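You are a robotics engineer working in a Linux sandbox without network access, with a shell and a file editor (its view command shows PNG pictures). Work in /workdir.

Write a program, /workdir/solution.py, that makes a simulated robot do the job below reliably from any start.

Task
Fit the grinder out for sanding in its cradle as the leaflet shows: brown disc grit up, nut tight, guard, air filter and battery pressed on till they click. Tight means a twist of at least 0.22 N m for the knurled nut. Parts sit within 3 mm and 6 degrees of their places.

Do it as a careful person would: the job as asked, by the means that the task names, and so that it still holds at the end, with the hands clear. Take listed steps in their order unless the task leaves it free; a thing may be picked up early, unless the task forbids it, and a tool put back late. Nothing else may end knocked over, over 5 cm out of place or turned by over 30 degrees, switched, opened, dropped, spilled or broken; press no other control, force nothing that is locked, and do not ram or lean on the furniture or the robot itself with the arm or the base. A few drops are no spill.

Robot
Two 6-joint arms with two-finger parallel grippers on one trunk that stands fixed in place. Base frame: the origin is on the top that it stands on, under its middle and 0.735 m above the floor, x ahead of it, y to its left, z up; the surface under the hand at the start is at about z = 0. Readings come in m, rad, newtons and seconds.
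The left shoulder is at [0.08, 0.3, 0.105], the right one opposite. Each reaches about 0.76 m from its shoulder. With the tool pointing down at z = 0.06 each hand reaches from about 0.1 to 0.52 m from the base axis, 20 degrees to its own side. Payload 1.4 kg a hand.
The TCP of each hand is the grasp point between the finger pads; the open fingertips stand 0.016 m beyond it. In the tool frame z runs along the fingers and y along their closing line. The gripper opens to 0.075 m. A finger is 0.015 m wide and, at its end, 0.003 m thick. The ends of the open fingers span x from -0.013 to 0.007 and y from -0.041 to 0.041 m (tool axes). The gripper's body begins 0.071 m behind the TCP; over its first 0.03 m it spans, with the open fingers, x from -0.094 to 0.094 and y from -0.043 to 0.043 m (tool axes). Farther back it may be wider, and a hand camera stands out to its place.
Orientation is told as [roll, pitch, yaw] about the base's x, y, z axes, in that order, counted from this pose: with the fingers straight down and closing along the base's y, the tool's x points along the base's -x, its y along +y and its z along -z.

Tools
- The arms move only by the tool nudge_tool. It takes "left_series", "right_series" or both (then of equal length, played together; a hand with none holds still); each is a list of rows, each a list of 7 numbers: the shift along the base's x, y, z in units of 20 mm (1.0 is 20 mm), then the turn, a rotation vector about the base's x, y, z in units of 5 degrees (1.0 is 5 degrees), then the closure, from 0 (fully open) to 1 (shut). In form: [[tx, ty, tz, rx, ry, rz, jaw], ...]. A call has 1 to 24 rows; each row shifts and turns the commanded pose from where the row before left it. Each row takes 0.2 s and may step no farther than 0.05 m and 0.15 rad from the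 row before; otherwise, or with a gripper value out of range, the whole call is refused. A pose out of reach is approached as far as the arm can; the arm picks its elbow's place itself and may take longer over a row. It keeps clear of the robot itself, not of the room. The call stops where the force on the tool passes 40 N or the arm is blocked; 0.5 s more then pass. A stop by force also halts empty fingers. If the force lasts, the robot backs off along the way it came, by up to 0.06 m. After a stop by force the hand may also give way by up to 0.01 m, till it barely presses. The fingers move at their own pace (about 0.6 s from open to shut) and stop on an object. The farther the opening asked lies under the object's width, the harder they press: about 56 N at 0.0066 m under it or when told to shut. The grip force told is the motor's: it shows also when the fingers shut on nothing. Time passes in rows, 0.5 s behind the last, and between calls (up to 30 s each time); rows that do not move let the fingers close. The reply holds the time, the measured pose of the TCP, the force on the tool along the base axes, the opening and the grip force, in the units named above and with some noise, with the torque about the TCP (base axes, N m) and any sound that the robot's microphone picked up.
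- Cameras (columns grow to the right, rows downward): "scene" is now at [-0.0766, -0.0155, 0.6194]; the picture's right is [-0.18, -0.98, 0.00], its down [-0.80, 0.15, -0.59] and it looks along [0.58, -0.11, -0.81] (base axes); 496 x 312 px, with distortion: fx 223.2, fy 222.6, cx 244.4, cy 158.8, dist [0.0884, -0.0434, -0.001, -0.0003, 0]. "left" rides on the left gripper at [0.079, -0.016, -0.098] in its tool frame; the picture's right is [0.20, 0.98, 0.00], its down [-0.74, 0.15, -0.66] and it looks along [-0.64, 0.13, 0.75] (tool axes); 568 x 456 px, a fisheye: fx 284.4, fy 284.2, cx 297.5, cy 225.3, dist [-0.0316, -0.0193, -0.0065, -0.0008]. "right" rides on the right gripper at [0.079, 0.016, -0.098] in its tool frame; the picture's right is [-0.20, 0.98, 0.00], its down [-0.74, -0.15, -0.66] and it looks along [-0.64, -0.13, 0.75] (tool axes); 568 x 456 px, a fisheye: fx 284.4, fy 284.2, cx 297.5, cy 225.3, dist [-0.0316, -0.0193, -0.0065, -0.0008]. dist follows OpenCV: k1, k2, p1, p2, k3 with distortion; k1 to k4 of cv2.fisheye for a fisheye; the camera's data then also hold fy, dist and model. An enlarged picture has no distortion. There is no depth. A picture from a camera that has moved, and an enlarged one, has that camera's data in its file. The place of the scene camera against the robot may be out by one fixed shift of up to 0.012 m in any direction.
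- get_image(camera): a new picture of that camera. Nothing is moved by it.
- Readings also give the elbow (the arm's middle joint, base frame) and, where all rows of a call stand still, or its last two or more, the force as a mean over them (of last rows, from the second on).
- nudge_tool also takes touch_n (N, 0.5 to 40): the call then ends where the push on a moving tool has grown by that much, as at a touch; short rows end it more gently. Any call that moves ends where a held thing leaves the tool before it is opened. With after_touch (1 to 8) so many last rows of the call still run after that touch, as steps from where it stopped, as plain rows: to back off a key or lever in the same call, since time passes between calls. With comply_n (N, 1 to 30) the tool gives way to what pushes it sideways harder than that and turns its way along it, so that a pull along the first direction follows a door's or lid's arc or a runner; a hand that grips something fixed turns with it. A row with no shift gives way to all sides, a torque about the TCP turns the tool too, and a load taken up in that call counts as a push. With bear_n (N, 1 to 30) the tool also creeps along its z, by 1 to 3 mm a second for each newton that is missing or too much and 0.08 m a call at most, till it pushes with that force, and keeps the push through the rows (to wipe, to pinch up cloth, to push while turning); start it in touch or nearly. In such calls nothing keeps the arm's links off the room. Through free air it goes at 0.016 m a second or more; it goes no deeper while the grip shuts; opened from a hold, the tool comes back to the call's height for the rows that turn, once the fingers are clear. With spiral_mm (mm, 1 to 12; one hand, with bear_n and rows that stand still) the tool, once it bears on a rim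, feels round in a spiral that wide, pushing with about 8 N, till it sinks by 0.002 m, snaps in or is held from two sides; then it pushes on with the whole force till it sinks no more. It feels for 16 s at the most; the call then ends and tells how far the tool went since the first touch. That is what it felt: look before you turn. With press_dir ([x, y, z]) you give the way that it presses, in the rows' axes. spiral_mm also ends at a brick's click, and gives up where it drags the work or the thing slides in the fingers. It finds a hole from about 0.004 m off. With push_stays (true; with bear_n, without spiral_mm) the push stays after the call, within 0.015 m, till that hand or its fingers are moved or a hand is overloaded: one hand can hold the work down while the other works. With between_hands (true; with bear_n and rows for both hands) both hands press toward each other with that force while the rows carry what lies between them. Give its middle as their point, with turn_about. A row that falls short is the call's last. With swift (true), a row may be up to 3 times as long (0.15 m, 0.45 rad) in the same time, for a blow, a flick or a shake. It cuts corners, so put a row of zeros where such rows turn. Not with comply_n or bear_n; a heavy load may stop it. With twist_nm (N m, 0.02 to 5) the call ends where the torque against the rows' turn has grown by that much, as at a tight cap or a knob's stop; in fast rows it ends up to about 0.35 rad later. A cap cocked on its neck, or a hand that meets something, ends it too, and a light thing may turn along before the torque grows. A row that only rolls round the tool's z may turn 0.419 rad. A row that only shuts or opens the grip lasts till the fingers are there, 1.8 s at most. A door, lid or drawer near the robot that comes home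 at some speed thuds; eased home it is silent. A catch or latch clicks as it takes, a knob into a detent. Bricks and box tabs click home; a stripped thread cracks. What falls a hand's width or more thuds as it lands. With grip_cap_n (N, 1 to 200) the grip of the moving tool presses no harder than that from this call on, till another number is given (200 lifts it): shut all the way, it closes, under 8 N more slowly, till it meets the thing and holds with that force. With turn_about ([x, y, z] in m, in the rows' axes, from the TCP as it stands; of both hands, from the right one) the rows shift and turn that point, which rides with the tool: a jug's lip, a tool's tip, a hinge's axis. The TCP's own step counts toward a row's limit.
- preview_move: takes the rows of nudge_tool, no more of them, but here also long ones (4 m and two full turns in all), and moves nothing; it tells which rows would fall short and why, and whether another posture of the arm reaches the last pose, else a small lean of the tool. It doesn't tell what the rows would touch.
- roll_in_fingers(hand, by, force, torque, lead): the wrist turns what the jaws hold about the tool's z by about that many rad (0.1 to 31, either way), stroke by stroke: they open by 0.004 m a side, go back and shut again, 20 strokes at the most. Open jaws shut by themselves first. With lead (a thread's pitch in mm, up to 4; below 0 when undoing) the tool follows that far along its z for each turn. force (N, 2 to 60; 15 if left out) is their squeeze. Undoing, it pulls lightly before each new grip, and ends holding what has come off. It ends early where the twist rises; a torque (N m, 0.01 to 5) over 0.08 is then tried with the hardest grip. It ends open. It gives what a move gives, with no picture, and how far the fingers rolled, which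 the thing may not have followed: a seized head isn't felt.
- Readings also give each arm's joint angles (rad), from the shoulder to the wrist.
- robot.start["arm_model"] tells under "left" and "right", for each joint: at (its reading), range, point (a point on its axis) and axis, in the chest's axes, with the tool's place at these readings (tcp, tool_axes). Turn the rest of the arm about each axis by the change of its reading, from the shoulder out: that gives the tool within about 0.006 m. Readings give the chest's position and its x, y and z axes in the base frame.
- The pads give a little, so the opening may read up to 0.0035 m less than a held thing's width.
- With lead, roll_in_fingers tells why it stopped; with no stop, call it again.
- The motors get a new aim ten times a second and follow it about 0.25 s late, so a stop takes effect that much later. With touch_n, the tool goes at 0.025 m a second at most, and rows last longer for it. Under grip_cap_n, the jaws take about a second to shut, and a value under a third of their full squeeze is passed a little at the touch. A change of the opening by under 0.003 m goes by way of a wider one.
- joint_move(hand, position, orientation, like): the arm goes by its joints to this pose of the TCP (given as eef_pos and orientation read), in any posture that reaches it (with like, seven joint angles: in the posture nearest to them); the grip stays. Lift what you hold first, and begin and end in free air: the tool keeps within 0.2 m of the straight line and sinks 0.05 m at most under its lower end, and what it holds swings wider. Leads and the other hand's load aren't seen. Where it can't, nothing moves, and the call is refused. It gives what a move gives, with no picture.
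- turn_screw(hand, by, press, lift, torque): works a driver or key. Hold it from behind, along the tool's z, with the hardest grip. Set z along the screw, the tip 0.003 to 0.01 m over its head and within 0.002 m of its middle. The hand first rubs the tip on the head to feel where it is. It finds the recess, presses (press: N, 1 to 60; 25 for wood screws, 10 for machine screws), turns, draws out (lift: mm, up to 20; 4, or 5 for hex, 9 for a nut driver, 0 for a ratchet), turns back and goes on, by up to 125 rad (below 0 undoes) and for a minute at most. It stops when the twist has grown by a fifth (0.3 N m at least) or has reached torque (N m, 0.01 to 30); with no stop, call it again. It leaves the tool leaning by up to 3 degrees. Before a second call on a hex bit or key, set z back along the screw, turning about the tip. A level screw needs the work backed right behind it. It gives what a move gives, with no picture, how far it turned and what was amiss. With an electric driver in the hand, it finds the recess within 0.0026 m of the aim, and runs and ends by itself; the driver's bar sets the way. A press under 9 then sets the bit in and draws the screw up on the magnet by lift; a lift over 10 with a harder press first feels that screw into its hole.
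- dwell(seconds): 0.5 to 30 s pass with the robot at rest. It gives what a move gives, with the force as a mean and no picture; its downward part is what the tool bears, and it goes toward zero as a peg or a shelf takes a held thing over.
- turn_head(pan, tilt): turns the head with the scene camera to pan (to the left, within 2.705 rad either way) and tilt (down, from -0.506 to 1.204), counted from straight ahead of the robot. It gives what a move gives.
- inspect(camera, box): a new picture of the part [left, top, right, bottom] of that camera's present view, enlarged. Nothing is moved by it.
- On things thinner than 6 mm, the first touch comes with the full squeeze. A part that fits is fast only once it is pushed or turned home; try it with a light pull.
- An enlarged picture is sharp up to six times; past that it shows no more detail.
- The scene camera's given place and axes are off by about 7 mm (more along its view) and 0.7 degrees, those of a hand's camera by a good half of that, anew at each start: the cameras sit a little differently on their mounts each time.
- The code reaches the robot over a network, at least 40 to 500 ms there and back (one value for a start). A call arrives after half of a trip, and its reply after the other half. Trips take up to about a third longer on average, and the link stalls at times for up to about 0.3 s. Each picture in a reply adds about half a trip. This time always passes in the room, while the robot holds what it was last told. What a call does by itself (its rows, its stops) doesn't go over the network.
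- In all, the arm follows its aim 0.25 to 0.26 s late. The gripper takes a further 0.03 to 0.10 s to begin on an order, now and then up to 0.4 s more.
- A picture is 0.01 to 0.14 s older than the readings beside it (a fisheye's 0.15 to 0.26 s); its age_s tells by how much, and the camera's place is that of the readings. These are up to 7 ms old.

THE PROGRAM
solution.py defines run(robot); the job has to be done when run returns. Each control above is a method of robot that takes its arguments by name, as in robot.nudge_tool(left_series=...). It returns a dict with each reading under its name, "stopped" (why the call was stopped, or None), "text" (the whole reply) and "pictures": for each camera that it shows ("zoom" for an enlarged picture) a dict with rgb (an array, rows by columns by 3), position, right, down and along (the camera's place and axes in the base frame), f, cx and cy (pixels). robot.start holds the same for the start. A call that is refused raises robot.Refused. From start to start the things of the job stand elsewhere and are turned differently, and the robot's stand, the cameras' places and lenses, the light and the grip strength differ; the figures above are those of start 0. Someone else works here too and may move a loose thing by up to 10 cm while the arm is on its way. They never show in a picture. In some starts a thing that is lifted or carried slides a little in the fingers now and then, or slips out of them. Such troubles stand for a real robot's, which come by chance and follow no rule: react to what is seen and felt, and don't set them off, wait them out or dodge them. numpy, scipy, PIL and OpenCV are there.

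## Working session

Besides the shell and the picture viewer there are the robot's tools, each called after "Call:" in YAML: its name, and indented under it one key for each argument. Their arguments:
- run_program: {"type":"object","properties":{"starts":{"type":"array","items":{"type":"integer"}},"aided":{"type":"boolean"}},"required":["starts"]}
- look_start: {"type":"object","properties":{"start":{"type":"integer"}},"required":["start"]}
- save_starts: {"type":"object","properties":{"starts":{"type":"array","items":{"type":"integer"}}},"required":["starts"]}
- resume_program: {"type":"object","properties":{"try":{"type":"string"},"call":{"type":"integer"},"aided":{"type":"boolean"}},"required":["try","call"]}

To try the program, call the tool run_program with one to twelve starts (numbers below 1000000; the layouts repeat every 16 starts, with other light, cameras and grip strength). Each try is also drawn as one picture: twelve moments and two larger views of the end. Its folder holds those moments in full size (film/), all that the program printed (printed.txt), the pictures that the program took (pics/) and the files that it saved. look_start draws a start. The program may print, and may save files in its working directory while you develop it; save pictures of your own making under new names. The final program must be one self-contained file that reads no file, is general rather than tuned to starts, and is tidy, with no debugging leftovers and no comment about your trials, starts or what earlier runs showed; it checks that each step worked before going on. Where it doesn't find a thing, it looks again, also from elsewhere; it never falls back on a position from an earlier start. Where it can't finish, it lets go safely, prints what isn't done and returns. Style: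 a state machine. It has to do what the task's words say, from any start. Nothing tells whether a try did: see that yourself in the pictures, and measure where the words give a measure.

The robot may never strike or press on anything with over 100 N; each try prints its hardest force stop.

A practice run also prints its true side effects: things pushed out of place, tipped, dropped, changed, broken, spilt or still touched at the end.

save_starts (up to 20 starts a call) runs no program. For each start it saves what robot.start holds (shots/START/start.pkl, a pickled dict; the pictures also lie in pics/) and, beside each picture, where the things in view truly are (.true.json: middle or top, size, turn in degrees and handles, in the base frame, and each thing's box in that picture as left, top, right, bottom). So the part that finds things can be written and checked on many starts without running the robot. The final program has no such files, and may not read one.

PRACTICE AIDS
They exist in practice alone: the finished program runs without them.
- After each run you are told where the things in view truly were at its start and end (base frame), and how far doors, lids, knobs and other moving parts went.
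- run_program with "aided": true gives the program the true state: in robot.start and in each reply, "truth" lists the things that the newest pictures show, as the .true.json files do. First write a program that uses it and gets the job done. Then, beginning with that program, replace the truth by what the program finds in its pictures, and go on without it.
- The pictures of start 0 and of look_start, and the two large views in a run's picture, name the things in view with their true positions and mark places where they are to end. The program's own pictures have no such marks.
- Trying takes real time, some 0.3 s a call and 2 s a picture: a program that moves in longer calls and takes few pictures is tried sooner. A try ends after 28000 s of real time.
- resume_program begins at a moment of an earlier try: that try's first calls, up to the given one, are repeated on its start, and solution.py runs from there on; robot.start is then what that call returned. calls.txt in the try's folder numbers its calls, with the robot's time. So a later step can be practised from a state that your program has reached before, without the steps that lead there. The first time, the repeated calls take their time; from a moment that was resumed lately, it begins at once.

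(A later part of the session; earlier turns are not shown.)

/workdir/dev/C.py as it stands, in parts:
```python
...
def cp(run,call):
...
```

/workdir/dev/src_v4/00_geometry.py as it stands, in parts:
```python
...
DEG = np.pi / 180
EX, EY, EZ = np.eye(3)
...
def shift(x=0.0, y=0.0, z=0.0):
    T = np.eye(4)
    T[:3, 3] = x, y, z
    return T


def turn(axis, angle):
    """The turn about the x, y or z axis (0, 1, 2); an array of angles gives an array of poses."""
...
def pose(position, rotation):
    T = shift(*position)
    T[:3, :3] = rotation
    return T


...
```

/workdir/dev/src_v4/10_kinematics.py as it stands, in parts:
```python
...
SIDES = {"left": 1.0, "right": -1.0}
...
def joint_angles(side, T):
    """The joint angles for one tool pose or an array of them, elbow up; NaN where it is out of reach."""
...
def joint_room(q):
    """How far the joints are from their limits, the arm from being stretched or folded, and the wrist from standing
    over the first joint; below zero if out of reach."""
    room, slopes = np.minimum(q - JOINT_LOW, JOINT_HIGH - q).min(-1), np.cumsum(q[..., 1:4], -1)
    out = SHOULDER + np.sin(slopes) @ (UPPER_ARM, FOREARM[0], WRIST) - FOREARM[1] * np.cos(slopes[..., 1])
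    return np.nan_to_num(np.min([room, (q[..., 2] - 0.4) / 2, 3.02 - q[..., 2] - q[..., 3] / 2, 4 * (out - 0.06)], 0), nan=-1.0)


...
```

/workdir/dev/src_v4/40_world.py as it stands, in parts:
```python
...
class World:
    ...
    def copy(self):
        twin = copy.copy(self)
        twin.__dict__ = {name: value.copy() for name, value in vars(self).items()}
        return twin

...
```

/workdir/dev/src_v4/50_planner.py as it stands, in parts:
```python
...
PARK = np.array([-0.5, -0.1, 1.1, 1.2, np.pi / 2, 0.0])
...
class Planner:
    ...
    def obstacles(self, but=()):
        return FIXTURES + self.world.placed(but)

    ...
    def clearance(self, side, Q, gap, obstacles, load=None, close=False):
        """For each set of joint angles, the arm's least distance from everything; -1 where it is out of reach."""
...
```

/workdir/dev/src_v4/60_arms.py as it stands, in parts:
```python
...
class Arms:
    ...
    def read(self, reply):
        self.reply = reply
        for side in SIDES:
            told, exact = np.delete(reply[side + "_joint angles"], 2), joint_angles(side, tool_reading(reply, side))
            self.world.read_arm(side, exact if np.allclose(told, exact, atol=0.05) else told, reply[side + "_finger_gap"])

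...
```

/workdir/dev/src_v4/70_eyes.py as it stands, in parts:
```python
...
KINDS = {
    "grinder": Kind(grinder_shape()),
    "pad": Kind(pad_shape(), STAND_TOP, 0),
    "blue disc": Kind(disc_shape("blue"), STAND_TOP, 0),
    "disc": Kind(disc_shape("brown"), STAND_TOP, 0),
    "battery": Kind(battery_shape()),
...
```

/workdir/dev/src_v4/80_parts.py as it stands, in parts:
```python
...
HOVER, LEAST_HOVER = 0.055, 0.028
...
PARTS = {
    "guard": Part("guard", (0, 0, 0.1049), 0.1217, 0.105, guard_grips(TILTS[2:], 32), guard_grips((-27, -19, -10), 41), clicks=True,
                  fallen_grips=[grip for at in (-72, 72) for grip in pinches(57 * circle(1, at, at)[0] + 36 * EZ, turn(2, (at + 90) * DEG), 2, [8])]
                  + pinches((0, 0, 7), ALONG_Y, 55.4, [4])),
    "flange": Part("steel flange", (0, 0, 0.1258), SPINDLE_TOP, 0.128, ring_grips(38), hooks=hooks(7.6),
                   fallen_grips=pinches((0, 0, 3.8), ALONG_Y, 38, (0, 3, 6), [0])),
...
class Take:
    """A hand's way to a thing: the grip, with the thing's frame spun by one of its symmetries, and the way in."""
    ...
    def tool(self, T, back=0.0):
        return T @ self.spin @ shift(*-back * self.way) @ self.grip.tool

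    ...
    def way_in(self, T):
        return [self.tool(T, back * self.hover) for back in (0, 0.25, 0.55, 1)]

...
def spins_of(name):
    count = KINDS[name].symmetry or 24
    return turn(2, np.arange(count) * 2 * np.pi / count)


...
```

```bash
cd /workdir && cat src/80_parts.py
```

```text
# ---------------------------------------------------------------------------------------------------------------------
# The parts: how they can be held, where they belong, and the choice among the holds
# ---------------------------------------------------------------------------------------------------------------------

SPINDLE_TOP = 0.164
HOVER, LEAST_HOVER = 0.055, 0.028
TILTS = (-30, -15, 0, 10, 18, 25, 32, 39, 46)
DIPS = (0, 16, 24, 32, 40, 48)
ALONG_X, ALONG_Y = turn(2, np.pi / 2), np.eye(4)
GOOD_TAKE = 0.3
HOOK_DEPTH = 0.003
AMPLE_SPACE = 0.055
MEETING_ROOM = (0.2, -0.12, 0.14), (0.38, 0.12, 0.34)
NUT_GRIP_HEIGHT = 0.1595
STROKE_STEP, STROKE_STEPS = 5, 36


@dataclass
class Grip:
    """The tool's pose in a thing's frame as the jaws begin to close (tool) and once it is lifted (held).
    With a push, both fingertips are first brought down on the table."""
    tool: np.ndarray
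    held: np.ndarray
    width: float
    opening: float
    cost: float
    on_rim: bool = False
    in_hole: bool = False
    push: float = 0.0

    def sinks(self, T):
        """Whether a fingertip would be in the table with the tool at pose T."""
        return T[2] @ (0, 0, 0.016, 1) - np.abs(T[2, :2]) @ (0.0055, self.opening / 2 + 0.002) < -0.0015


def side_grip(at, heading, tilt, width, opening, cost=0.0):
    """Upright fingers whose lowest corners flank the point at; mm and degrees."""
    t = tilt * DEG
    behind, above = 1.5 + 0.13 * tilt, 16 * np.cos(t) + 5.5 * abs(np.sin(t))
    tool = shift(*np.array(at) * MM) @ turn(2, heading * DEG) @ shift(-behind * MM, 0, above * MM) @ pointing(0, t)
    return Grip(tool, tool, width * MM, opening * MM, cost + abs(tilt - 25) / 400)


def ring_grips(width):
    return [side_grip((0, 0, 0), 0, tilt, width, width + 16) for tilt in TILTS]


def hooks(top):
    """Shut fingers with a corner of their tips in a ring's hole."""
    grips = []
    for tilt, lean in product(range(-42, 55, 6), range(-20, 21, 10)):
        tool = shift(z=top * MM - HOOK_DEPTH) @ turn(2, 0.3 * lean * DEG) @ turn(0, lean * DEG) @ side_grip((0, 0, 0), 0, tilt, 0, 0).tool
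        grips.append(Grip(tool, tool, 0, 0, 0.15 * (abs(tilt) < 18) + abs(lean) / 200, in_hole=True))
    return grips


def guard_grips(tilts, height):
    return [side_grip(57 * circle(1, at, at)[0] + height * EZ, at + across, tilt, 2, 24)
            for at, across, tilt in product(range(-72, 73, 18), (-90, 90), tilts)]


def battery_grips():
    return ([side_grip((4, 0, 74), heading, tilt, 62.6, 75) for heading, tilt in product((0, 180), TILTS)]
            + [side_grip((5.5, 0, 83), heading, tilt, 44.1, 58, 0.1) for heading, tilt in product((-90, 90), TILTS)])


def rim_grips(height, thickness, dips=DIPS):
    """One finger over a disc's rim and one under it. Near the table the hand has to dip, and the disc dips with it."""
    grips = []
    for dip, slant, roll in product(dips, range(-60, 61, 15), (-90, 90)):
        pinch = shift(-0.042, 0, height * MM) @ turn(2, slant * DEG)
        tool, held = (pinch @ pointing(0, (90 - angle) * DEG, roll * DEG) @ shift(z=-0.009) for angle in (dip, 0))
        grips.append(Grip(tool, held, thickness * MM, (thickness + 16 + abs(dip) * 0.4) * MM, abs(dip) / 80, on_rim=True))
    return grips


def pinches(at, across, width, depths, rolls=(0, 180)):
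    """Grips from all round a closing line, turned from the y axis by across; the tips reach one of the depths past it."""
    tools = [(shift(*np.array(at) * MM) @ across @ pointing(0, angle * DEG, roll * DEG) @ shift(0.002, 0, (depth - 16) * MM), depth)
             for angle, roll, depth in product(range(0, 360, 15), rolls, depths)]
    return [Grip(tool, tool, width * MM, min((width + 16) * MM, FULL_GAP), (max(depths) - depth) / 100) for tool, depth in tools]


def hole_pinches(top, depth, push=0.0):
    """A corner of one finger in a disc's hole and the other finger at its rim, from either face."""
    grips = [replace(side_grip((0, 27.5, top - depth), 0, tilt, 45, 51, 0.25), in_hole=True, push=push) for tilt in (-32, 32, 39, 46)]
    return grips + turned_over(grips, top / 2)


def overturn(middle):
    return shift(z=2 * middle * MM) @ turn(0, np.pi)


def turned_over(grips, middle):
    return [replace(grip, tool=overturn(middle) @ grip.tool, held=overturn(middle) @ grip.held) for grip in grips]


@dataclass
class Part:
    """seat: its place on the grinder. entry, release: the heights there at which it first touches and is let go.
    By lead_in below its entry it can no longer sit on a rim.
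    It is fitted with one of the grips; spare grips and hooks only serve to carry or drag it to a better place,
    and fallen grips to pick it up when it lies otherwise than upright."""
    title: str
    seat: tuple
    entry: float
    release: float
    grips: list
    spare_grips: list = ()
    hooks: list = ()
    fallen_grips: list = ()
    clicks: bool = False
    lean: float = 0.0
    play: float = 0.005
    lead_in: float = 0.0033

    def at(self, height):
        return shift(*self.seat[:2], height)

    @property
    def clear(self):
        """The height from which on it can move sideways."""
        return self.entry if self.seat[0] else SPINDLE_TOP


PARTS = {
    "guard": Part("guard", (0, 0, 0.1049), 0.1217, 0.105, guard_grips(TILTS[2:], 32), guard_grips((-27, -19, -10), 41), clicks=True,
                  fallen_grips=[grip for at in (-72, 72) for grip in pinches(57 * circle(1, at, at)[0] + 36 * EZ, turn(2, (at + 90) * DEG), 2, [8])]
                  + pinches((0, 0, 7), ALONG_Y, 55.4, [4])),
    "flange": Part("steel flange", (0, 0, 0.1258), SPINDLE_TOP, 0.128, ring_grips(38), hooks=hooks(7.6),
                   fallen_grips=pinches((0, 0, 3.8), ALONG_Y, 38, (0, 3, 6), [0])),
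    "pad": Part("backing pad", (0, 0, 0.1338), SPINDLE_TOP, 0.135, rim_grips(14, 7.5),
                fallen_grips=rim_grips(14, 7.5, -np.array(DIPS[1:])) + turned_over(ring_grips(36), 2.3) + hole_pinches(18, 4.5)[:4]),
    "disc": Part("brown disc", (0, 0, 0.1519), SPINDLE_TOP, 0.158, rim_grips(0.5, 1), lean=7 * DEG,
                 fallen_grips=rim_grips(0.5, 1, -np.array(DIPS[1:])) + hole_pinches(1, 1, push=9)),
    "nut": Part("knurled nut", (0, 0, 0.153), SPINDLE_TOP, 0.1605, ring_grips(40), hooks=hooks(14) + turned_over(hooks(14), 7), play=0.002,
                fallen_grips=pinches((0, 0, 7), ALONG_Y, 40, (1, 4, 7), [0])),
    "filter": Part("air filter", (0.152, 0, 0.0583), 0.0987, 0.059, [side_grip((0, 0, 25), 0, t, 56.8, 75) for t in TILTS],
                   [side_grip((0, 0, 34), 90, t, 41.8, 60, 0.1) for t in TILTS], clicks=True,
                   fallen_grips=pinches((0, 0, 10), ALONG_Y, 56.8, [4]) + pinches((0, 26.5, 18), ALONG_X, 41.8, [6])),
    "battery": Part("battery", (0.2404, 0, 0.028), 0.105, 0.029, battery_grips(), clicks=True, lead_in=0.011,
                    fallen_grips=pinches((5, 0, 38), ALONG_Y, 62.6, [10]) + pinches((1.2, 0, 38), ALONG_X, 52.5, [10])),
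}


@dataclass
class Take:
    """A hand's way to a thing: the grip, with the thing's frame spun by one of its symmetries, and the way in."""
    side: str
    grip: Grip
    spin: np.ndarray
    way: np.ndarray
    score: float
    direct: bool
    ease: float = 0.0
    slide: np.ndarray = None
    hover: float = HOVER

    def tool(self, T, back=0.0):
        return T @ self.spin @ shift(*-back * self.way) @ self.grip.tool

    def is_like(self, take):
        return take.side == self.side and norm(to_twist(inverse(take.tool(np.eye(4))) @ self.tool(np.eye(4)))[3:]) < 20 * DEG

    def way_in(self, T):
        return [self.tool(T, back * self.hover) for back in (0, 0.25, 0.55, 1)]

    def way_on(self, T):
        return [] if self.slide is None else [self.slid(T, k) for k in range(1, len(self.slide))]

    def slid(self, T, k):
        """The tool at a step of a drag; each step is a twist about the hole."""
        hole = shift(*T[:2, 3], HOOK_DEPTH)
        return hole @ from_twist(self.slide[k]) @ inverse(hole) @ self.tool(T)


def spins_of(name):
    count = KINDS[name].symmetry or 24
    return turn(2, np.arange(count) * 2 * np.pi / count)


def raised(heights):
    return np.array([shift(z=height) for height in heights])


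def freed(width):
    return min(width + 0.005, FULL_GAP)


def room_at(points, obstacles):
    return np.min([shape.distance(carry(inverse(T), points), 1.0) for shape, T in obstacles], 0)


class Chooser:
    def __init__(self, world):
        self.world, self.planner, self.random = world, Planner(world), np.random.default_rng(0)

    def without(self, name):
        """A chooser for the time when no hand holds this part."""
        twin = self.world.copy()
        twin.forget(name)
        return Chooser(twin)

    @staticmethod
    def stretch(side, T):
        """An arm that reaches far is a less exact one."""
        return max(0.0, norm(T[:2, 3] - base_of(side)[:2]) - 0.42)

    def put_ease(self, name, side, held, width, places, heights):
        """For each of the places, how easily this hold lowers the part through the heights and lets go at the first."""
        poses = raised(heights) @ places[:, None] @ held
        tools = np.concatenate([poses[:, :1], poses, poses[:, :1] @ shift(z=-0.03)], 1)
        gaps = [freed(width), *[width] * len(heights), freed(width)]
        return self.planner.ease(side, tools, gaps, self.planner.obstacles((name,)))

    def seat_ease(self, name, side, held, width):
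        """The same for each spin of the part on its seat."""
        part = PARTS[name]
        places = self.world.pose("grinder") @ part.at(0) @ spins_of(name) @ turn(1, part.lean)
        return self.put_ease(name, side, held, width, places, (part.release, (part.release + part.clear) / 2, part.clear + 0.008))

    def seating_grips(self, name, fallen=False):
        """The sides and grips with which the part can be fitted, and how easily."""
        grips = [*PARTS[name].grips, *(grip for grip in PARTS[name].fallen_grips if grip.on_rim and fallen)]
        holds, alone = {grip.held.tobytes(): grip for grip in grips}, self.without(name)
        ease = {(side, key): alone.seat_ease(name, side, grip.held, grip.width).max()
                for side in SIDES for key, grip in holds.items()}
        options = [(side, grip, ease[side, grip.held.tobytes()]) for side in SIDES for grip in grips]
        return [option for option in options if option[2] > 0.05]

    def take_ease(self, name, T, takes):
        """How easily one hand goes through each of these takes of the part at pose T."""
        obstacles = self.planner.obstacles((name,)) + [(KINDS[name].shape, T)] * (not takes[0].grip.in_hole)
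        tools = np.array([take.way_in(T) + take.way_on(T) for take in takes])
        return self.planner.ease(takes[0].side, tools, [[take.grip.opening] for take in takes], obstacles)

    def takes(self, name, T, options, direct, hover=HOVER):
        """The ways to take the part from pose T with these sides and grips, the best first."""
        takes = []
        for side, in_hole in product(SIDES, (False, True)):
            some = [Take(side, grip, spin, way, score, direct, hover=hover)
                    for hand, grip, score in options if (hand, grip.in_hole) == (side, in_hole)
                    for spin in spins_of(name) if (tool := T @ spin @ grip.tool)[2, 2] < 0.5 and not grip.sinks(tool)
                    for way in (grip.tool[:3, 2], -(T @ spin)[2, :3])[:1 if grip.on_rim else 2]]
            for take, ease in zip(some, self.take_ease(name, T, some) if some else ()):
                if ease > 0:
                    score = min(ease, take.score) + 0.1 * (ease + take.score) - take.grip.cost - self.stretch(side, T)
                    takes.append(replace(take, score=score, ease=ease))
        return sorted(takes, key=lambda take: -take.score)

    def drags(self, name):
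        """Ways to draw a ring along the table to where there is more room. They grow step by step, and the best go on."""
        T, obstacles, random = self.world.pose(name), self.planner.obstacles((name,)), self.random
        column = T[:3, 3] + np.outer((0.005, 0.04, 0.065, 0.09), EZ)
        least, drags = min(room_at(column, obstacles)[0], 0.023) - 0.002, []
        hooked = self.takes(name, T, [(side, hook, 1) for side in SIDES for hook in PARTS[name].hooks], False)
        front = [replace(take, slide=np.zeros((2, 6))) for take in hooked[:60]]
        while front and len(front[0].slide) < 22:
            grown, cells, odds = [], {}, np.exp([4 * take.score for take in front])
            for take in random.choice(front, 400, p=odds / odds.sum()):
                step = take.slide[-1] - take.slide[-2] + random.normal(0, (0.003, 0.003, 0, 0.02, 0.02, 0.025))
                step = np.r_[0.009 * unit(step[:3]), 0.8 * step[3:]]
                grown.append(replace(take, slide=np.vstack([take.slide, take.slide[-1] + step])))
            for side in SIDES:
                some = [take for take in grown if take.side == side]
                if not some:
                    continue
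                ends, tools = np.array([take.slide[-1] for take in some]), np.array([take.slid(T, -1) for take in some])
                rooms, eases = room_at(column + ends[:, None, :3], obstacles), self.planner.ease(side, tools[:, None], 0, obstacles)
                for take, end, room, ease in zip(some, ends, rooms, eases):
                    if ease > 0 and room[0] > least and norm(end[3:]) < 0.45:
                        take.score, take.ease = min(take.score, ease - take.grip.cost) - 0.02 * (1 - ease), min(take.ease, ease)
                        cells.setdefault((side, *(end[:2] // 0.015)), []).append((take.score + 0.3 * ease, take))
                        if room.min() > 0.8 * AMPLE_SPACE:
                            cost = max(0, 1 - room.min() / AMPLE_SPACE) + norm(end[:2]) + norm(end[3:]) / 5
                            drags.append(replace(take, score=take.score + 0.1 * (ease - 1) - cost))
            front = [take for cell in cells.values() for _, take in sorted(cell, key=lambda pair: -pair[0])[:3]]
        return sorted(drags, key=lambda take: -take.score)

    def useful_drags(self, name, grips):
        """The best drags to places at which one of these grips fits. The ring trails the fingers by about a step."""
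        T, options, ends, drags = self.world.pose(name), [(side, grip, 0.6) for side in SIDES for grip in grips], {}, []
        for take in self.drags(name):
            cell = tuple(take.slide[-2, :2] // 0.012)
            if cell not in ends and len(ends) < (30 if drags[11:] else 150):
                ends[cell] = max((end.score for end in self.takes(name, shift(*take.slide[-2, :3]) @ T, options, False)), default=0)
            if ends.get(cell, 0) > 0.15 and take.slide[3:].size:
                drags.append(replace(take, score=take.score - max(0, 0.45 - ends[cell])))
        return sorted(drags, key=lambda take: -take.score)[:12]

    def best_takes(self, name, may_shift, tried):
        """Ways that lead straight to the seat; where those are poor, ways to move the part to a better place first.
        What is like a way that was tried before ranks lower."""
        part, T = PARTS[name], self.world.pose(name)
        fallen = lean_of(T) > 3 * DEG or abs(T[2, 3] - KINDS[name].level) > 0.004
        takes = self.takes(name, T, self.seating_grips(name, fallen), True)

        def wanting():
            return not takes or ((may_shift or fallen) and max(take.score for take in takes) < GOOD_TAKE)

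        grips = (*part.grips, *part.spare_grips, *(part.fallen_grips if fallen else ()))
        if wanting():
            takes += self.takes(name, T, [(side, grip, 0.6) for side in SIDES for grip in grips], False)
        if wanting() and part.hooks and carry(T, KINDS[name].shape.skin)[:, 2].max() < 0.016:
            takes += self.useful_drags(name, grips)
        if all(take.ease < 0.1 for take in takes) or tried[2:]:
            grips = (*part.grips, *part.spare_grips, *part.fallen_grips)
            takes += self.takes(name, T, [(side, grip, 0.15) for side in SIDES for grip in grips], False, LEAST_HOVER)
        takes = [replace(take, score=take.score + 0.1 * take.direct - 0.12 * sum(map(take.is_like, tried))) for take in takes]
        return sorted(takes, key=lambda take: -take.score)

    def meetings(self, name, side):
        """Postures in which this hand can offer the part to the other, each with that hand's take; the best first."""
        world, part, taker, up = self.world, PARTS[name], other(side), shift(z=1.0)
        hold, seating = inverse(world.value[name]), {id(grip): ease for hand, grip, ease in self.seating_grips(name) if hand == taker}
        takes = []
        for grip in (grip for grip in (*part.grips, *part.spare_grips) if np.allclose(grip.tool, grip.held)):
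            some = [Take(taker, grip, spin, grip.tool[:3, 2], 0, id(grip) in seating) for spin in spins_of(name)]
            hand, tools = hand_balls(taker, round(grip.opening / MM)), np.array([take.way_in(up) for take in some])
            gaps = self.planner.distance(carry(tools, hand[:, :3]), hand[:, 3], [(world.shape(side), up @ hold)], True).min(1)
            takes += [replace(take, score=min(gap / AMPLE_CLEARANCE, 1) + 0.7 * take.direct + seating.get(id(grip), 0) - grip.cost)
                      for take, gap in zip(some, gaps) if gap > 0.3 * AMPLE_CLEARANCE]
        takes = sorted(takes, key=lambda take: -take.score - self.random.normal(0, 0.1))[:120]
        places = np.tile(np.eye(4), (30000, 1, 1))
        places[:, :3, :3] = Rotation.from_quat(self.random.normal(size=(len(places), 4))).as_matrix()
        places[:, :3, 3] = self.random.uniform(*MEETING_ROOM, (len(places), 3))
        rooms = joint_room(joint_angles(side, places[:, None] @ hold @ raised((0, -HOVER)))).min(1)
        places, rooms, options = places[rooms > 0.22], rooms[rooms > 0.22], []
        clear = self.planner.clearance(side, joint_angles(side, places @ hold), world.gap[side], self.planner.obstacles(), self.planner.load(side))
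        places, rooms = places[clear >= ROUTE_CLEARANCE], rooms[clear >= ROUTE_CLEARANCE]
        for take in takes:
            room = np.minimum(rooms, joint_room(joint_angles(taker, places[:, None] @ take.way_in(np.eye(4))[::3])).min(1))
            scores = take.score + 4 * np.minimum(room, 0.35) - 3 * places[:, 2, 3]
            options += [(scores[k], places[k], take) for k in np.argsort(-scores)[:3] if room[k] > 0.15]
        for _, T, take in sorted(options, key=lambda option: -option[0])[:80]:
            twin, joints = world.copy(), joint_angles(side, T @ hold)
            twin.joints[side] = joints - world.joint_error(side)
            take = replace(take, ease=Chooser(twin).take_ease(name, T, [take])[0])
            if take.ease > 0.25:
                yield joints, take

    def free_spots(self, name):
        """A few spots of the table with room for the part, the handiest first."""
        spots = np.array(lattice(np.arange(0.14, 0.46, 0.04), np.arange(-0.4, 0.25, 0.04), [0.02]))
        room = room_at(spots, self.planner.obstacles((name,))) - norm(KINDS[name].shape.skin[:, :2], axis=1).max()
        appeal = np.minimum(room, 0.09) - 0.15 * norm(spots[:, :2] - (0.26, -0.12), axis=1)
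        spots, appeal = spots[room > 0.02], appeal[room > 0.02]
        for _ in range(min(5, len(spots))):
            spot = spots[appeal.argmax()]
            appeal -= 0.05 * (norm(spots - spot, axis=1) < 0.09)
            yield spot[:2]

    def stroke(self):
        """The side, the grip and the falling angles about the spindle that give the nut its longest easy turn."""
        angles, obstacles, options = -np.arange(0, 720, STROKE_STEP) * DEG, self.planner.obstacles(("nut",)), []
        places = self.world.pose("grinder") @ turn(2, angles[:len(angles) // 2, None]) @ raised((NUT_GRIP_HEIGHT, SPINDLE_TOP))
        for side, grip in product(SIDES, PARTS["nut"].grips):
            easy = np.tile(self.planner.ease(side, places @ grip.tool, grip.opening, obstacles) > 0.2, 2)
            for run in np.split(np.arange(len(easy)), np.flatnonzero(~easy)):
                run = run[1:STROKE_STEPS]
                options.append((len(run) / STROKE_STEPS - 4 * grip.cost - 2 * self.stretch(side, places[0, 0]), side, grip, run))
        options = [option for option in options if len(option[3]) > 8]
        if not options:
            raise Setback("there is no room to turn the nut")
        _, side, grip, run = max(options, key=lambda option: option[0])
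        return side, grip, angles[run]

    def resting_place(self, name, side, held, width):
        """A free place on the table to which this hold can bring the part, and from which it is easy to fit."""
        options, best = sorted(self.seating_grips(name), key=lambda option: option[1].cost - option[2])[:24], (-9, None)
        for spot in self.free_spots(name):
            places = shift(*spot) @ turn(2, np.arange(0, 360, 20) * DEG)
            eases = self.put_ease(name, side, held, width, places, (0, 0.025, HOVER))
            for k in np.argsort(-eases)[:len(places) if KINDS[name].symmetry else 1]:
                if eases[k] > max(best[0], 0):
                    takes = self.without(name).takes(name, places[k], options, True)
                    best = max(best, (min(eases[k], takes[0].score if takes else -1), places[k]), key=lambda pair: pair[0])
            if best[0] > 0.7:
                break
        return best[1]
```

```bash
cd /workdir && cat dev/cover.py; cat go.py; cat src/50_planner.py; cat src/10_kinematics.py
```

```text
"""moves each part at random, as the other worker does, and asks for takes"""
exec(open('/workdir/dev/C.py').read())
import re
k=int(sys.argv[1]); R=np.random.default_rng(k+int(sys.argv[2])); runs={}
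for f in sorted(glob.glob('/workdir/runs/04[23]_*/dev.txt')):
    run=f.split('/')[3]; runs.setdefault(int(run.split('start')[1])%16,[]).append(run)
for lay in sorted(runs):
    if lay%2!=k: continue
    for name in ('guard','flange','nut','filter','battery'):
        for run in runs[lay][::-1]:
            n=[int(m[1]) for l in open(f'/workdir/runs/{run}/dev.txt') if (m:=re.match(r"\[\s*(\d+)\s+\d+s\] == close_in \['"+name,l))]
            if n: break
        else: continue
        J=cp(run,n[0]); W=J.world
        for s in SIDES: W.joints[s]=PARK.copy()
        T0=W.pose(name); ob=J.planner.obstacles((name,)); c=0
        for tries in range(200):
            a=R.uniform(0,2*np.pi); T=shift(*R.uniform(0.03,0.1)*np.array([np.cos(a),np.sin(a)]))@T0@turn(2,R.uniform(-30,30)*DEG)
            room=room_at(carry(T,KINDS[name].shape.skin),ob).min()
            if room<0.008 or T[0,3]<0.05: continue
            W.value[name]=T; t=time.time(); tk=J.chooser.best_takes(name,True,[]); c+=1
            print(lay,run,n[0],name,*(T[:2,3]*1000).round(),round(yaw_of(T)/DEG),f'room {room*1000:.0f}',f'{tk[0].score:.2f} {tk[0].ease:.2f} {tk[0].side} '+('drag' if tk[0].slide is not None else 'direct' if tk[0].direct else 'shift') if tk else 'NONE',f'{time.time()-t:.0f}s',flush=True)
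            if c>=12: break
#!/usr/bin/env python3
"""go.py [-r run call] [-c 'python code appended'] [-f file]: builds the development solution.py"""
import sys,glob,base64,subprocess
a=sys.argv[1:]; extra=''
while a:
    if a[0]=='-r':
        d=glob.glob(f'/workdir/runs/{a[1]}*')[0]; f=f'{d}/cp/{int(a[2]):03d}.gz'; extra+=f"\nDEV['resume']={base64.b64encode(open(f,'rb').read())!r}\n"; print(d); a=a[3:]
    elif a[0]=='-c': extra+='\n'+a[1]+'\n'; a=a[2:]
    elif a[0]=='-f': extra+='\n'+open(a[1]).read(); a=a[2:]
open('/tmp/extra.py','w').write(extra); subprocess.run('/workdir/build.sh dev/tail0.py dev/tail.py /tmp/extra.py',shell=True)
# ---------------------------------------------------------------------------------------------------------------------
# Clearance and routes. Joint angles here are the true ones.
# ---------------------------------------------------------------------------------------------------------------------

PARK = np.array([-0.5, -0.1, 1.1, 1.2, np.pi / 2, 0.0])
JOINT_REACH = np.array([0.5, 0.5, 0.45, 0.25, 0.2, 0.12])
ROUTE_CLEARANCE, AMPLE_CLEARANCE = 0.025, 0.018
CRUISING_HEIGHT = 0.14
FINGER_WEIGHT = 2.5
LEAST_ROOM, AMPLE_ROOM = 0.07, 0.2


def bounds_shape():
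    """The far end and the sides of the bench, which the arms keep out of."""
    s = Shape()
    s.block((615, -900, 0), (900, 900, 200))
    s.block((730, -900, 0), (900, 900, 900))
    for side in (-1, 1):
        s.block((-300, side * 790, 0), (900, side * 900, 900))
    return s.finish()


FIXTURES = [(pillar_shape(62, 700), np.eye(4)), (bounds_shape(), np.eye(4)),
            *((arm_foot_shape(), shift(*base_of(side)[:2])) for side in SIDES)]


def other(side):
    return "left" if side == "right" else "right"


def dense(points, step=0.008):
    """The joint path through these points, cut so fine that no part of the arm goes much more than a step."""
    path = [points[0]]
        count = max(1, int(np.ceil(norm((b - a) * JOINT_REACH) / step)))
        path += list(np.linspace(a, b, count + 1)[1:])


def near_as_can(side, T):
    """The joint angles for a tool pose, drawn in where it is too far and tilted outward where it is too high."""
    outward, steps = unit((T[:3, 3] - base_of(side)) * (1, 1, 0)), np.array(sorted(lattice(range(20), range(16)), key=sum))
    poses = np.tile(T, (len(steps), 1, 1))
    poses[:, :3, 3] -= 0.006 * steps[:, :1] * outward
    poses[:, :3, :3] = Rotation.from_rotvec(3 * DEG * steps[:, 1:] * np.cross(outward, EZ)).as_matrix() @ T[:3, :3]
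    Q, low, high = joint_angles(side, poses), JOINT_LOW + LEAST_ROOM + 0.02, JOINT_HIGH - LEAST_ROOM - 0.02
    return np.clip(Q[np.argmax((Q[:, 2] > 0.56) & (Q[:, 3] < high[3]))], low, high)


def grown_path(start, goal, is_clear):
    """Grows a tree of clear ways from either end, by random steps, till the two can be joined; None if they cannot."""
    random, trees = np.random.default_rng(0), ([[start]], [[goal]])
    for k in range(1200):
        tree, far_tree = trees[k % 2], trees[1 - k % 2]
        way = tree[max(random.integers(len(tree), size=2))]
        step = way[-1] + random.normal(0, random.choice((0.01, 0.03, 0.08)), 6) / JOINT_REACH
        if is_clear(way[-1], step):
            tree.append([*way, step])
            nearest = min(far_tree, key=lambda far: norm((far[-1] - step) * JOINT_REACH))
            if is_clear(step, nearest[-1]):
                return dense((tree[-1] + nearest[::-1])[::1 - 2 * (k % 2)])
    return None


def ball_gaps(centres, radii, balls):
    return (norm(centres[:, :, None] - balls[..., None, :, :3], axis=-1) - radii[:, None] - balls[..., None, :, 3]).min((1, 2))


class Planner:
    def __init__(self, world):
        self.world = world

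    def obstacles(self, but=()):
        return FIXTURES + self.world.placed(but)

    def load(self, side):
        """The points of what this hand holds, in the tool frame."""
        name = self.world.held_by(side)
        return carry(self.world.value[name], self.world.shapes[name].skin) if name else None

    def far_arm(self, side):
        """The other arm as balls and shapes. Unless it holds something, it is taken to be parked."""
        world, far = self.world, other(side)
        name = world.held_by(far)
        if name:
            return world.balls(far), [(world.shape(thing), world.pose(thing)) for thing in (far, name)]
        hand = np.r_[carry(tool_pose(far, PARK), np.array([[0, 0, -0.07]]))[0], 0.12]
        return np.vstack([arm_balls(far, PARK), hand]), []

    @staticmethod
    def distance(X, radii, obstacles, close=False):
        """The least distance of each set of balls. In close work, that of the fingers counts several times."""
        fine = close & (radii == 0)
        distance = X[..., 2] + 0.01 * fine
        for shape, T in obstacles:
            near = norm(X - carry(T, shape.middle[None]), axis=-1) < shape.reach + radii + ROUTE_CLEARANCE
            matters = np.broadcast_to(radii + ROUTE_CLEARANCE, near.shape)[near]
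            distance[near] = np.minimum(distance[near], shape.distance(carry(inverse(T), X[near]), matters))
        return ((distance - radii) * np.where(fine, FINGER_WEIGHT, 1)).min(-1)

    @staticmethod
    def edge_distance(tools, gap, obstacles, wanted, matters):
        """The hand's distance from the things' edges, which may be thin enough to pass between its points."""
        distance, tools = np.ones(len(tools)), tools[wanted]
        edges = np.vstack([carry(T, shape.P) for shape, T in obstacles])
        edges = edges[norm(edges[:, None] - tools[::20, :3, 3], axis=2).min(1, initial=1) < 0.14]
        X = (edges - tools[:, None, :3, 3]) @ tools[:, :3, :3]
        distance[wanted] = hand_shape(round(gap / MM)).distance(X, matters).min(1, initial=1)
        return distance

    def clearance(self, side, Q, gap, obstacles, load=None, close=False):
        """For each set of joint angles, the arm's least distance from everything; -1 where it is out of reach."""
        result = np.full(len(Q), -1.0)
        reached = np.flatnonzero(joint_room(Q) > LEAST_ROOM)
        hand, (far_arm, far_shapes) = hand_balls(side, round(gap / MM)), self.far_arm(side)
        obstacles = obstacles + far_shapes
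        for part in np.split(reached, range(300, len(reached), 300)) if len(reached) else ():
            frames = link_frames(side, Q[part])
            groups = {link: carry(frames[link], balls[:, :3]) for link, balls in {**LINK_BALLS, 6: hand}.items()}
            X = np.concatenate([groups[link] for link in (2, 3, 4, 6)], 1)
            radii = np.concatenate([LINK_BALLS[2], LINK_BALLS[3], LINK_BALLS[4], hand])[:, 3]
            least = np.minimum(self.distance(X, radii, obstacles, close), ball_gaps(X[:, ::2], radii[::2], far_arm))
            own = np.concatenate([np.insert(groups[link], 3, LINK_BALLS[link][:, 3], 2) for link in (1, 2)], 1)
            least = np.minimum(least, ball_gaps(groups[6][:, ::-7], hand[::-7, 3], own) + 0.012)
            weight, wanted = (FINGER_WEIGHT, least > 0) if close else (1, (least > 0) & (least < ROUTE_CLEARANCE))
            if wanted.any():
                least = np.minimum(least, weight * self.edge_distance(frames[6], gap, obstacles, wanted, AMPLE_CLEARANCE / weight))
            if load is not None:
                least = np.minimum(least, self.distance(carry(frames[6], load), np.zeros(len(load)), obstacles, close))
            result[part] = np.minimum(least, ROUTE_CLEARANCE)
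        return result

    def ease(self, side, tools, gaps, obstacles):
        """For each row of tool poses, from 0 (cannot be passed through) to 1 (with room to spare everywhere)."""
        Q = joint_angles(side, tools)
        gaps = np.broadcast_to(gaps, Q.shape[:2])
        ease = np.clip((joint_room(Q).min(1) - LEAST_ROOM) / AMPLE_ROOM, 0, 1)
        for k, gap in product(range(Q.shape[1]), np.unique(gaps)):
            rows = (ease > 0) & (gaps[:, k] == gap)
            clearance = self.clearance(side, Q[rows, k], gap, obstacles, close=True)
            ease[rows] = np.clip(clearance / AMPLE_CLEARANCE, 0, ease[rows])
        return ease

    def route(self, side, goal, gap, thorough=False):
        """A clear joint path to the goal, or None. If none of the usual ways is clear, a thorough search may go on."""
        start, obstacles, load = self.world.true_joints(side), self.obstacles(), self.load(side)
        start = np.clip(start, JOINT_LOW + LEAST_ROOM + 0.01, JOINT_HIGH - LEAST_ROOM - 0.01)
        ends = np.array([start, goal])
        at_ends, end_tips = self.clearance(side, ends, gap, obstacles, load), tool_pose(side, ends)[:, :3, 3]
        if at_ends[1] < 0.002:
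            return None

        def is_clear(points, share):
            path = dense(points, 0.012)
            tips = tool_pose(side, path)[:, :3, 3]
            funnels = end_tips[:, 2] + 1.5 * norm(tips[:, None, :2] - end_tips[:, :2], axis=2) - 0.015
            if (tips[:, 2] < np.minimum(funnels.min(1), CRUISING_HEIGHT)).any():
                return False
            from_ends = norm((path[:, None] - ends) * JOINT_REACH, axis=2)
            needed = np.minimum((at_ends + 0.15 * from_ends).min(1), ROUTE_CLEARANCE - 0.002)
            needed -= 0.0015 + (1 - share) * np.abs(needed)
            return all((self.clearance(side, path[k::4], gap, obstacles, load) >= needed[k::4]).all() for k in (2, 0, 1, 3))

        def raised(q, by):
            upright = near_as_can(side, shift(z=by) @ tool_pose(side, q))
            return upright if joint_room(upright) > LEAST_ROOM else q - 2.2 * by * np.eye(6)[1]

        def length(points):
            return norm(np.diff(points, axis=0) * JOINT_REACH, axis=1).sum()

        ups, downs = ([raised(q, by) for by in (0.0, 0.03, 0.06, 0.1, 0.15, 0.2)] for q in ends)
        ways = [[start, up, down, goal] for up, down in product(ups, downs)]
        ways += [[start, up, np.r_[start[0], PARK[1:]], np.r_[goal[0], PARK[1:]], down, goal]
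                 for up, down in product(ups[:4], downs[:4])]
        backs = [near_as_can(side, tool_pose(side, start) @ shift(z=-by)) for by in (0.025, 0.05)]
        ways += [[start, back, raised(back, by), down, goal] for back, by, down in product(backs, (0.06, 0.12, 0.18), downs[:3])]
        ways += [[start, ups[1], (start + goal + PARK) / 3 + detour, downs[1], goal]
                 for detour in np.random.default_rng(0).normal(0, 0.4, (40, 6))]
        ways = sorted(product(map(np.array, ways), (1, 0.6)), key=lambda way: length(way[0]) - 0.6 * way[1])
        path = next((dense(way) for way, share in ways if is_clear(way, share)), None)
        return grown_path(start, goal, lambda *points: is_clear(points, 0.5)) if path is None and thorough else path

    def legs(self, side, path, gap):
        """Cuts a path into its tight beginning, its roomy middle and its tight end."""
        roomy = np.flatnonzero(self.clearance(side, path, gap, self.obstacles(), self.load(side)) > AMPLE_CLEARANCE)
        first, last = roomy[[0, -1]] if len(roomy) > 4 else (0, 0)
        return np.split(path[1:], (first, len(path) if last == len(path) - 1 else max(first, last - 2)))


# ---------------------------------------------------------------------------------------------------------------------
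# The arms' kinematics
# ---------------------------------------------------------------------------------------------------------------------

SIDES = {"left": 1.0, "right": -1.0}
JOINT_LOW = np.array([-2.58309, -1.53589, 0.03491, -1.53589, 0.03491, -2.05949])
JOINT_HIGH = np.array([3.01942, 2.05949, 3.05433, 1.53589, 3.10669, 2.05949])
SHOULDER, UPPER_ARM, FOREARM, WRIST = 0.02, 0.264, (0.245, 0.06), 0.074
ROLL_TO_TOOL = shift(0.1663, 0, -0.044) @ turn(1, np.pi / 2)
FINGERS_DOWN = np.diag([-1.0, 1.0, -1.0, 1.0])
FULL_GAP = 0.075


def base_of(side):
    return np.array([0.06, 0.3 * SIDES[side], 0.105])


def link_frames(side, q):
    """The frames of the six links and of the tool, for one set of joint angles or an array of sets."""
    s, q = SIDES[side], np.moveaxis(np.asarray(q), -1, 0)
    steps = (shift(*base_of(side)) @ turn(2, -s * q[0]), shift(x=SHOULDER) @ turn(1, q[1]),
             shift(z=UPPER_ARM) @ turn(1, q[2] - np.pi / 2), shift(x=FOREARM[0], z=FOREARM[1]) @ turn(1, q[3]),
             shift(x=WRIST) @ turn(2, s * (q[4] - np.pi / 2)), turn(0, -s * q[5]), ROLL_TO_TOOL)
    frames = [steps[0]]
    for step in steps[1:]:
        frames.append(frames[-1] @ step)
    return frames


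def tool_pose(side, q):
    return link_frames(side, q)[-1]


def joint_twists(side, q):
    """Each joint's twist about the base frame's origin, as columns."""
    s = SIDES[side]
    columns = []
    for frame, axis in zip(link_frames(side, q), (-s * EZ, EY, EY, EY, s * EZ, -s * EX)):
        axis = frame[:3, :3] @ axis
        columns.append(np.r_[np.cross(frame[:3, 3], axis), axis])
    return np.array(columns).T


def joint_angles(side, T):
    """The joint angles for one tool pose or an array of them, elbow up; NaN where it is out of reach."""
    s, F = SIDES[side], T @ inverse(ROLL_TO_TOOL)
    w = F[..., :3, 3] - base_of(side)
    swing = np.arctan2(w[..., 1], w[..., 0])
    G = turn(2, -swing) @ F
    bend = np.arcsin(np.clip(G[..., 1, 0], -1, 1))
    pitch = wrap(np.arctan2(-G[..., 2, 0], G[..., 0, 0]) - np.pi / 2) + np.pi / 2
    H = turn(2, -bend) @ turn(1, -pitch) @ G
    out = np.hypot(w[..., 0], w[..., 1]) - SHOULDER - WRIST * np.cos(pitch)
    up = w[..., 2] + WRIST * np.sin(pitch)
    forearm = np.hypot(*FOREARM)
    cosine = (out ** 2 + up ** 2 - UPPER_ARM ** 2 - forearm ** 2) / (2 * UPPER_ARM * forearm)
    elbow = np.arccos(np.where(np.abs(cosine) <= 1, cosine, np.nan))
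    q2 = np.arctan2(out, up) - np.arctan2(forearm * np.sin(elbow), UPPER_ARM + forearm * np.cos(elbow))
    q3 = elbow + np.arctan2(FOREARM[1], FOREARM[0])
    return np.stack([-s * swing, q2, q3, pitch + np.pi / 2 - q2 - q3, s * bend + np.pi / 2,
                     -s * np.arctan2(H[..., 2, 1], H[..., 1, 1])], -1)


def joint_room(q):
    """How far the joints are from their limits, the arm from being stretched or folded, and the wrist from standing
    over the first joint; below zero if out of reach."""
    room, slopes = np.minimum(q - JOINT_LOW, JOINT_HIGH - q).min(-1), np.cumsum(q[..., 1:4], -1)
    out = SHOULDER + np.sin(slopes) @ (UPPER_ARM, FOREARM[0], WRIST) - FOREARM[1] * np.cos(slopes[..., 1])
    return np.nan_to_num(np.min([room, (q[..., 2] - 0.4) / 2, 3.02 - q[..., 2] - q[..., 3] / 2, 4 * (out - 0.06)], 0), nan=-1.0)


def pointing(heading, tilt, roll=0.0):
    """The tool's turn with its fingers tilted from straight down toward a heading."""
    return turn(2, heading) @ turn(1, -tilt) @ FINGERS_DOWN @ turn(2, roll)


def tool_reading(reply, side):
    turned = Rotation.from_euler("xyz", reply[side + "_orientation"]).as_matrix()
    return pose(reply[side + "_eef_pos"], turned) @ FINGERS_DOWN
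```

```bash
cd /workdir && ls /tmp/*.txt 2>/dev/null; grep -h NONE /tmp/cov*.txt /tmp/c?.txt 2>/dev/null; cat dev/C.py
```

```text
/tmp/all.txt
/tmp/cov0.txt
/tmp/cov1.txt
/tmp/e1.txt
/tmp/e2.txt
/tmp/m1.txt
/tmp/m2.txt
/tmp/o0.txt
/tmp/o1.txt
4 043_start148 298 filter 511.0 -242.0 -173 room 39 NONE 1s
10 043_start154 173 nut 457.0 165.0 -16 room 18 NONE 9s
1 043_start145 72 flange 335.0 219.0 -7 room 14 NONE 3s
7 043_start151 17 flange 350.0 235.0 27 room 23 NONE 3s
7 043_start151 17 flange 383.0 203.0 15 room 8 NONE 12s
7 043_start151 17 flange 401.0 188.0 26 room 11 NONE 4s
7 043_start151 17 flange 363.0 243.0 13 room 16 NONE 3s
exec(open('/workdir/dev/D.py').read())
import gzip
class _FakeRobot:
    start=dict({s+k:v for s in SIDES for k,v in(('_eef_pos',[.4,0.3*SIDES[s],.1]),('_orientation',[0,0,0]),('_finger_gap',0.07),('_force',[0,0,0]),('_joint angles',[0,0.4,0,1.3,1.4,1.5,0]))},text='')
def cp(run,call):
    f=(glob.glob(f'/workdir/runs/{run}/cp/{call:03d}.gz')+glob.glob(f'/workdir/runs/{run}*/cp/{call:03d}.gz'))[0]; d=pickle.load(gzip.open(f))
    J=Job(_FakeRobot()); W=J.world; W.__dict__.update(d['world'])
    W.shapes={n:KINDS[n].shape if n in KINDS else cradle_shape() if n=='cradle' else leaflet_shape(d['leaf']) if n=='leaflet' else stand_shape() for n in d['shapes']}
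    if d.get('gr'): g=Shape(); g.samples,g.solids=d['gr']; g.patches=KINDS['grinder'].shape.patches; W.shapes['grinder']=g.finish()
    J.arms.__dict__.update(d['arms']); J.eyes.unseen=d['unseen']; J.eyes.lens={c:Picture(c,p) for c,p in d['lens'].items()}
    J.__dict__.update(d['job']); J.truth=d['truth']
    J.takes={s:Take(**dict(t,grip=Grip(**t['grip']))) for s,t in d.get('takes',{J.side:d.get('take')}).items() if t}
    return J
```

```bash
cd /workdir && cat > /tmp/f1.py <<'E'
exec(open('/workdir/dev/C.py').read())
J=cp('043_start148',298); W=J.world
for s in SIDES: W.joints[s]=PARK.copy()
print({n:(W.pose(n)[:3,3]*1000).round() for n in W.shapes})
T=shift(0.511,-0.242)@turn(2,-173*DEG); W.value['filter']=T
part=PARTS['filter']; ob=J.planner.obstacles(('filter',))
for g in (*part.grips,*part.spare_grips):
  for sp in spins_of('filter'):
    for way in (g.tool[:3,2],-EZ):
      t=Take('right',g,sp,way,0,True,hover=LEAST_HOVER)
      tools=np.array(t.way_in(T)); Q=joint_angles('right',tools)
      r=joint_room(Q)
      if r[0]>0.05: print(round(g.width*1000),(tools[0][:3,2]).round(2),r.round(2),(J.planner.clearance('right',Q,g.opening,ob,close=True)*1000).round(),(J.planner.clearance('right',Q,g.opening,[(KINDS['filter'].shape,T)],close=True)*1000).round())
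E
python3 /tmp/f1.py
```

```text
{'leaflet': array([547.,  56.,   0.]), 'grinder': array([348.,  91.,   1.]), 'cradle': array([350.,  90.,   0.]), 'pad stand': array([271., 239.,   0.]), 'blue disc': array([351., 369.,  60.]), 'blue disc stand': array([351., 369.,   0.]), 'disc stand': array([411., 239.,  -0.]), 'battery': array([ 409., -189.,   -0.]), 'filter': array([ 527., -322.,    0.])}
57 [ 0.17  0.02 -0.98] [0.35 0.34 0.33 0.31] [-13. -11.  -7.  -6.] [18. 18. 18. 20.]
57 [ 0.17  0.02 -0.98] [0.35 0.33 0.32 0.29] [-13. -11.  -8.  -8.] [18. 18. 18. 20.]
57 [ 0.31  0.04 -0.95] [0.48 0.48 0.48 0.47] [-3. -1. -0. 15.] [20. 20. 24. 18.]
57 [ 0.31  0.04 -0.95] [0.48 0.47 0.46 0.44] [-3. -3. -3. -3.] [20. 18. 19. 18.]
57 [ 0.42  0.05 -0.91] [0.58 0.58 0.58 0.58] [-1. -1. -0.  7.] [20. 19. 20. 19.]
57 [ 0.42  0.05 -0.91] [0.58 0.57 0.56 0.54] [-1. -1. -1. 10.] [20. 19. 18. 19.]
57 [ 0.53  0.06 -0.85] [0.67 0.68 0.68 0.68] [-0.  1.  2.  8.] [20. 19. 19. 19.]
57 [ 0.53  0.06 -0.85] [0.67 0.67 0.65 0.64] [-0. -0. -0. -0.] [20. 22. 18. 18.]
57 [ 0.62  0.08 -0.78] [0.76 0.76 0.77 0.77] [-5. -4.  3.  9.] [19. 19. 19. 20.]
57 [ 0.62  0.08 -0.78] [0.76 0.75 0.74 0.72] [-5. -2.  1.  1.] [19. 21. 18. 18.]
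57 [ 0.71  0.09 -0.69] [0.84 0.84 0.85 0.86] [-13. -12.  -6.  -3.] [22. 19. 18. 19.]
57 [ 0.71  0.09 -0.69] [0.84 0.83 0.82 0.8 ] [-13. -10.  -2.   3.] [22. 18. 19. 18.]
42 [-0.06  0.5  -0.87] [ 0.13  0.1   0.06 -0.  ] [  -17.   -17. -1000. -1000.] [   19.    18. -1000. -1000.]
42 [-0.06  0.5  -0.87] [0.13 0.11 0.08 0.03] [  -17.   -17.   -17. -1000.] [   19.    18.    19. -1000.]
42 [ 0.06 -0.5  -0.87] [ 0.12  0.09  0.05 -0.02] [  -19.   -13. -1000. -1000.] [   19.    18. -1000. -1000.]
42 [ 0.06 -0.5  -0.87] [0.12 0.09 0.06 0.01] [  -19.   -14. -1000. -1000.] [   19.    18. -1000. -1000.]
42 [-0.03  0.26 -0.97] [0.2  0.17 0.13 0.08] [-13. -13. -14. -14.] [20. 20. 18. 25.]
42 [-0.03  0.26 -0.97] [0.2  0.17 0.14 0.08] [-13. -13. -13. -13.] [20. 20. 19. 25.]
42 [ 0.03 -0.26 -0.97] [0.19 0.16 0.12 0.07] [  -16.   -13.   -10. -1000.] [   20.    20.    18. -1000.]
42 [ 0.03 -0.26 -0.97] [0.19 0.16 0.13 0.08] [-16. -13. -11.  -7.] [20. 20. 19. 25.]
42 [ 0.  0. -1.] [0.22 0.19 0.16 0.1 ] [-8. -8. -8.  2.] [20. 23. 19. 25.]
42 [ 0.  0. -1.] [0.22 0.19 0.16 0.1 ] [-8. -8. -8.  2.] [20. 23. 19. 25.]
42 [ 0.  0. -1.] [0.22 0.19 0.16 0.1 ] [-20. -18. -15. -11.] [20. 23. 19. 25.]
42 [ 0.  0. -1.] [0.22 0.19 0.16 0.1 ] [-20. -18. -15. -11.] [20. 23. 19. 25.]
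42 [ 0.02 -0.17 -0.98] [0.21 0.18 0.14 0.09] [-4. -4. -4.  8.] [19. 22. 19. 25.]
42 [ 0.02 -0.17 -0.98] [0.21 0.18 0.15 0.09] [-4. -4. -4.  8.] [19. 18. 18. 25.]
42 [-0.02  0.17 -0.98] [0.21 0.18 0.15 0.09] [-1. -1. -1.  7.] [19. 22. 19. 25.]
42 [-0.02  0.17 -0.98] [0.21 0.18 0.15 0.09] [-1. -1. -1.  1.] [19. 18. 18. 25.]
42 [ 0.04 -0.31 -0.95] [0.19 0.16 0.12 0.06] [   -1.    -3.    -6. -1000.] [   21.    20.    20. -1000.]
42 [ 0.04 -0.31 -0.95] [0.19 0.16 0.12 0.07] [   -1.    -1.    -1. -1000.] [   21.    19.    18. -1000.]
42 [-0.04  0.31 -0.95] [0.19 0.16 0.13 0.07] [   -4.    -5.    -5. -1000.] [   21.    20.    20. -1000.]
42 [-0.04  0.31 -0.95] [0.19 0.16 0.13 0.07] [-4. -4. -4.  8.] [21. 19. 18. 25.]
42 [ 0.05 -0.42 -0.91] [0.16 0.13 0.09 0.03] [  -21.   -19.   -16. -1000.] [   19.    18.    19. -1000.]
42 [ 0.05 -0.42 -0.91] [0.16 0.13 0.09 0.04] [  -21.   -19.   -17. -1000.] [   19.    19.    19. -1000.]
42 [-0.05  0.42 -0.91] [0.16 0.13 0.1  0.04] [   -7.    -8.    -8. -1000.] [   19.    18.    19. -1000.]
42 [-0.05  0.42 -0.91] [0.16 0.14 0.1  0.05] [   -7.    -7.    -7. -1000.] [   19.    19.    19. -1000.]
42 [ 0.06 -0.53 -0.85] [ 0.11  0.08  0.04 -0.02] [  -19.   -16. -1000. -1000.] [   20.    19. -1000. -1000.]
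42 [ 0.06 -0.53 -0.85] [ 0.11  0.09  0.05 -0.01] [  -19.   -16. -1000. -1000.] [   20.    19. -1000. -1000.]
42 [-0.06  0.53 -0.85] [ 0.13  0.09  0.05 -0.01] [  -10.   -10. -1000. -1000.] [   20.    19. -1000. -1000.]
42 [-0.06  0.53 -0.85] [0.13 0.1  0.06 0.01] [  -10.   -10. -1000. -1000.] [   20.    19. -1000. -1000.]
42 [ 0.08 -0.62 -0.78] [ 0.06  0.02 -0.02 -0.09] [-1000. -1000. -1000. -1000.] [-1000. -1000. -1000. -1000.]
42 [ 0.08 -0.62 -0.78] [ 0.06  0.03 -0.01 -0.06] [-1000. -1000. -1000. -1000.] [-1000. -1000. -1000. -1000.]
42 [-0.08  0.62 -0.78] [ 0.07  0.04 -0.01 -0.08] [  -12. -1000. -1000. -1000.] [   18. -1000. -1000. -1000.]
42 [-0.08  0.62 -0.78] [ 0.07  0.04  0.01 -0.05] [  -12. -1000. -1000. -1000.] [   18. -1000. -1000. -1000.]
```

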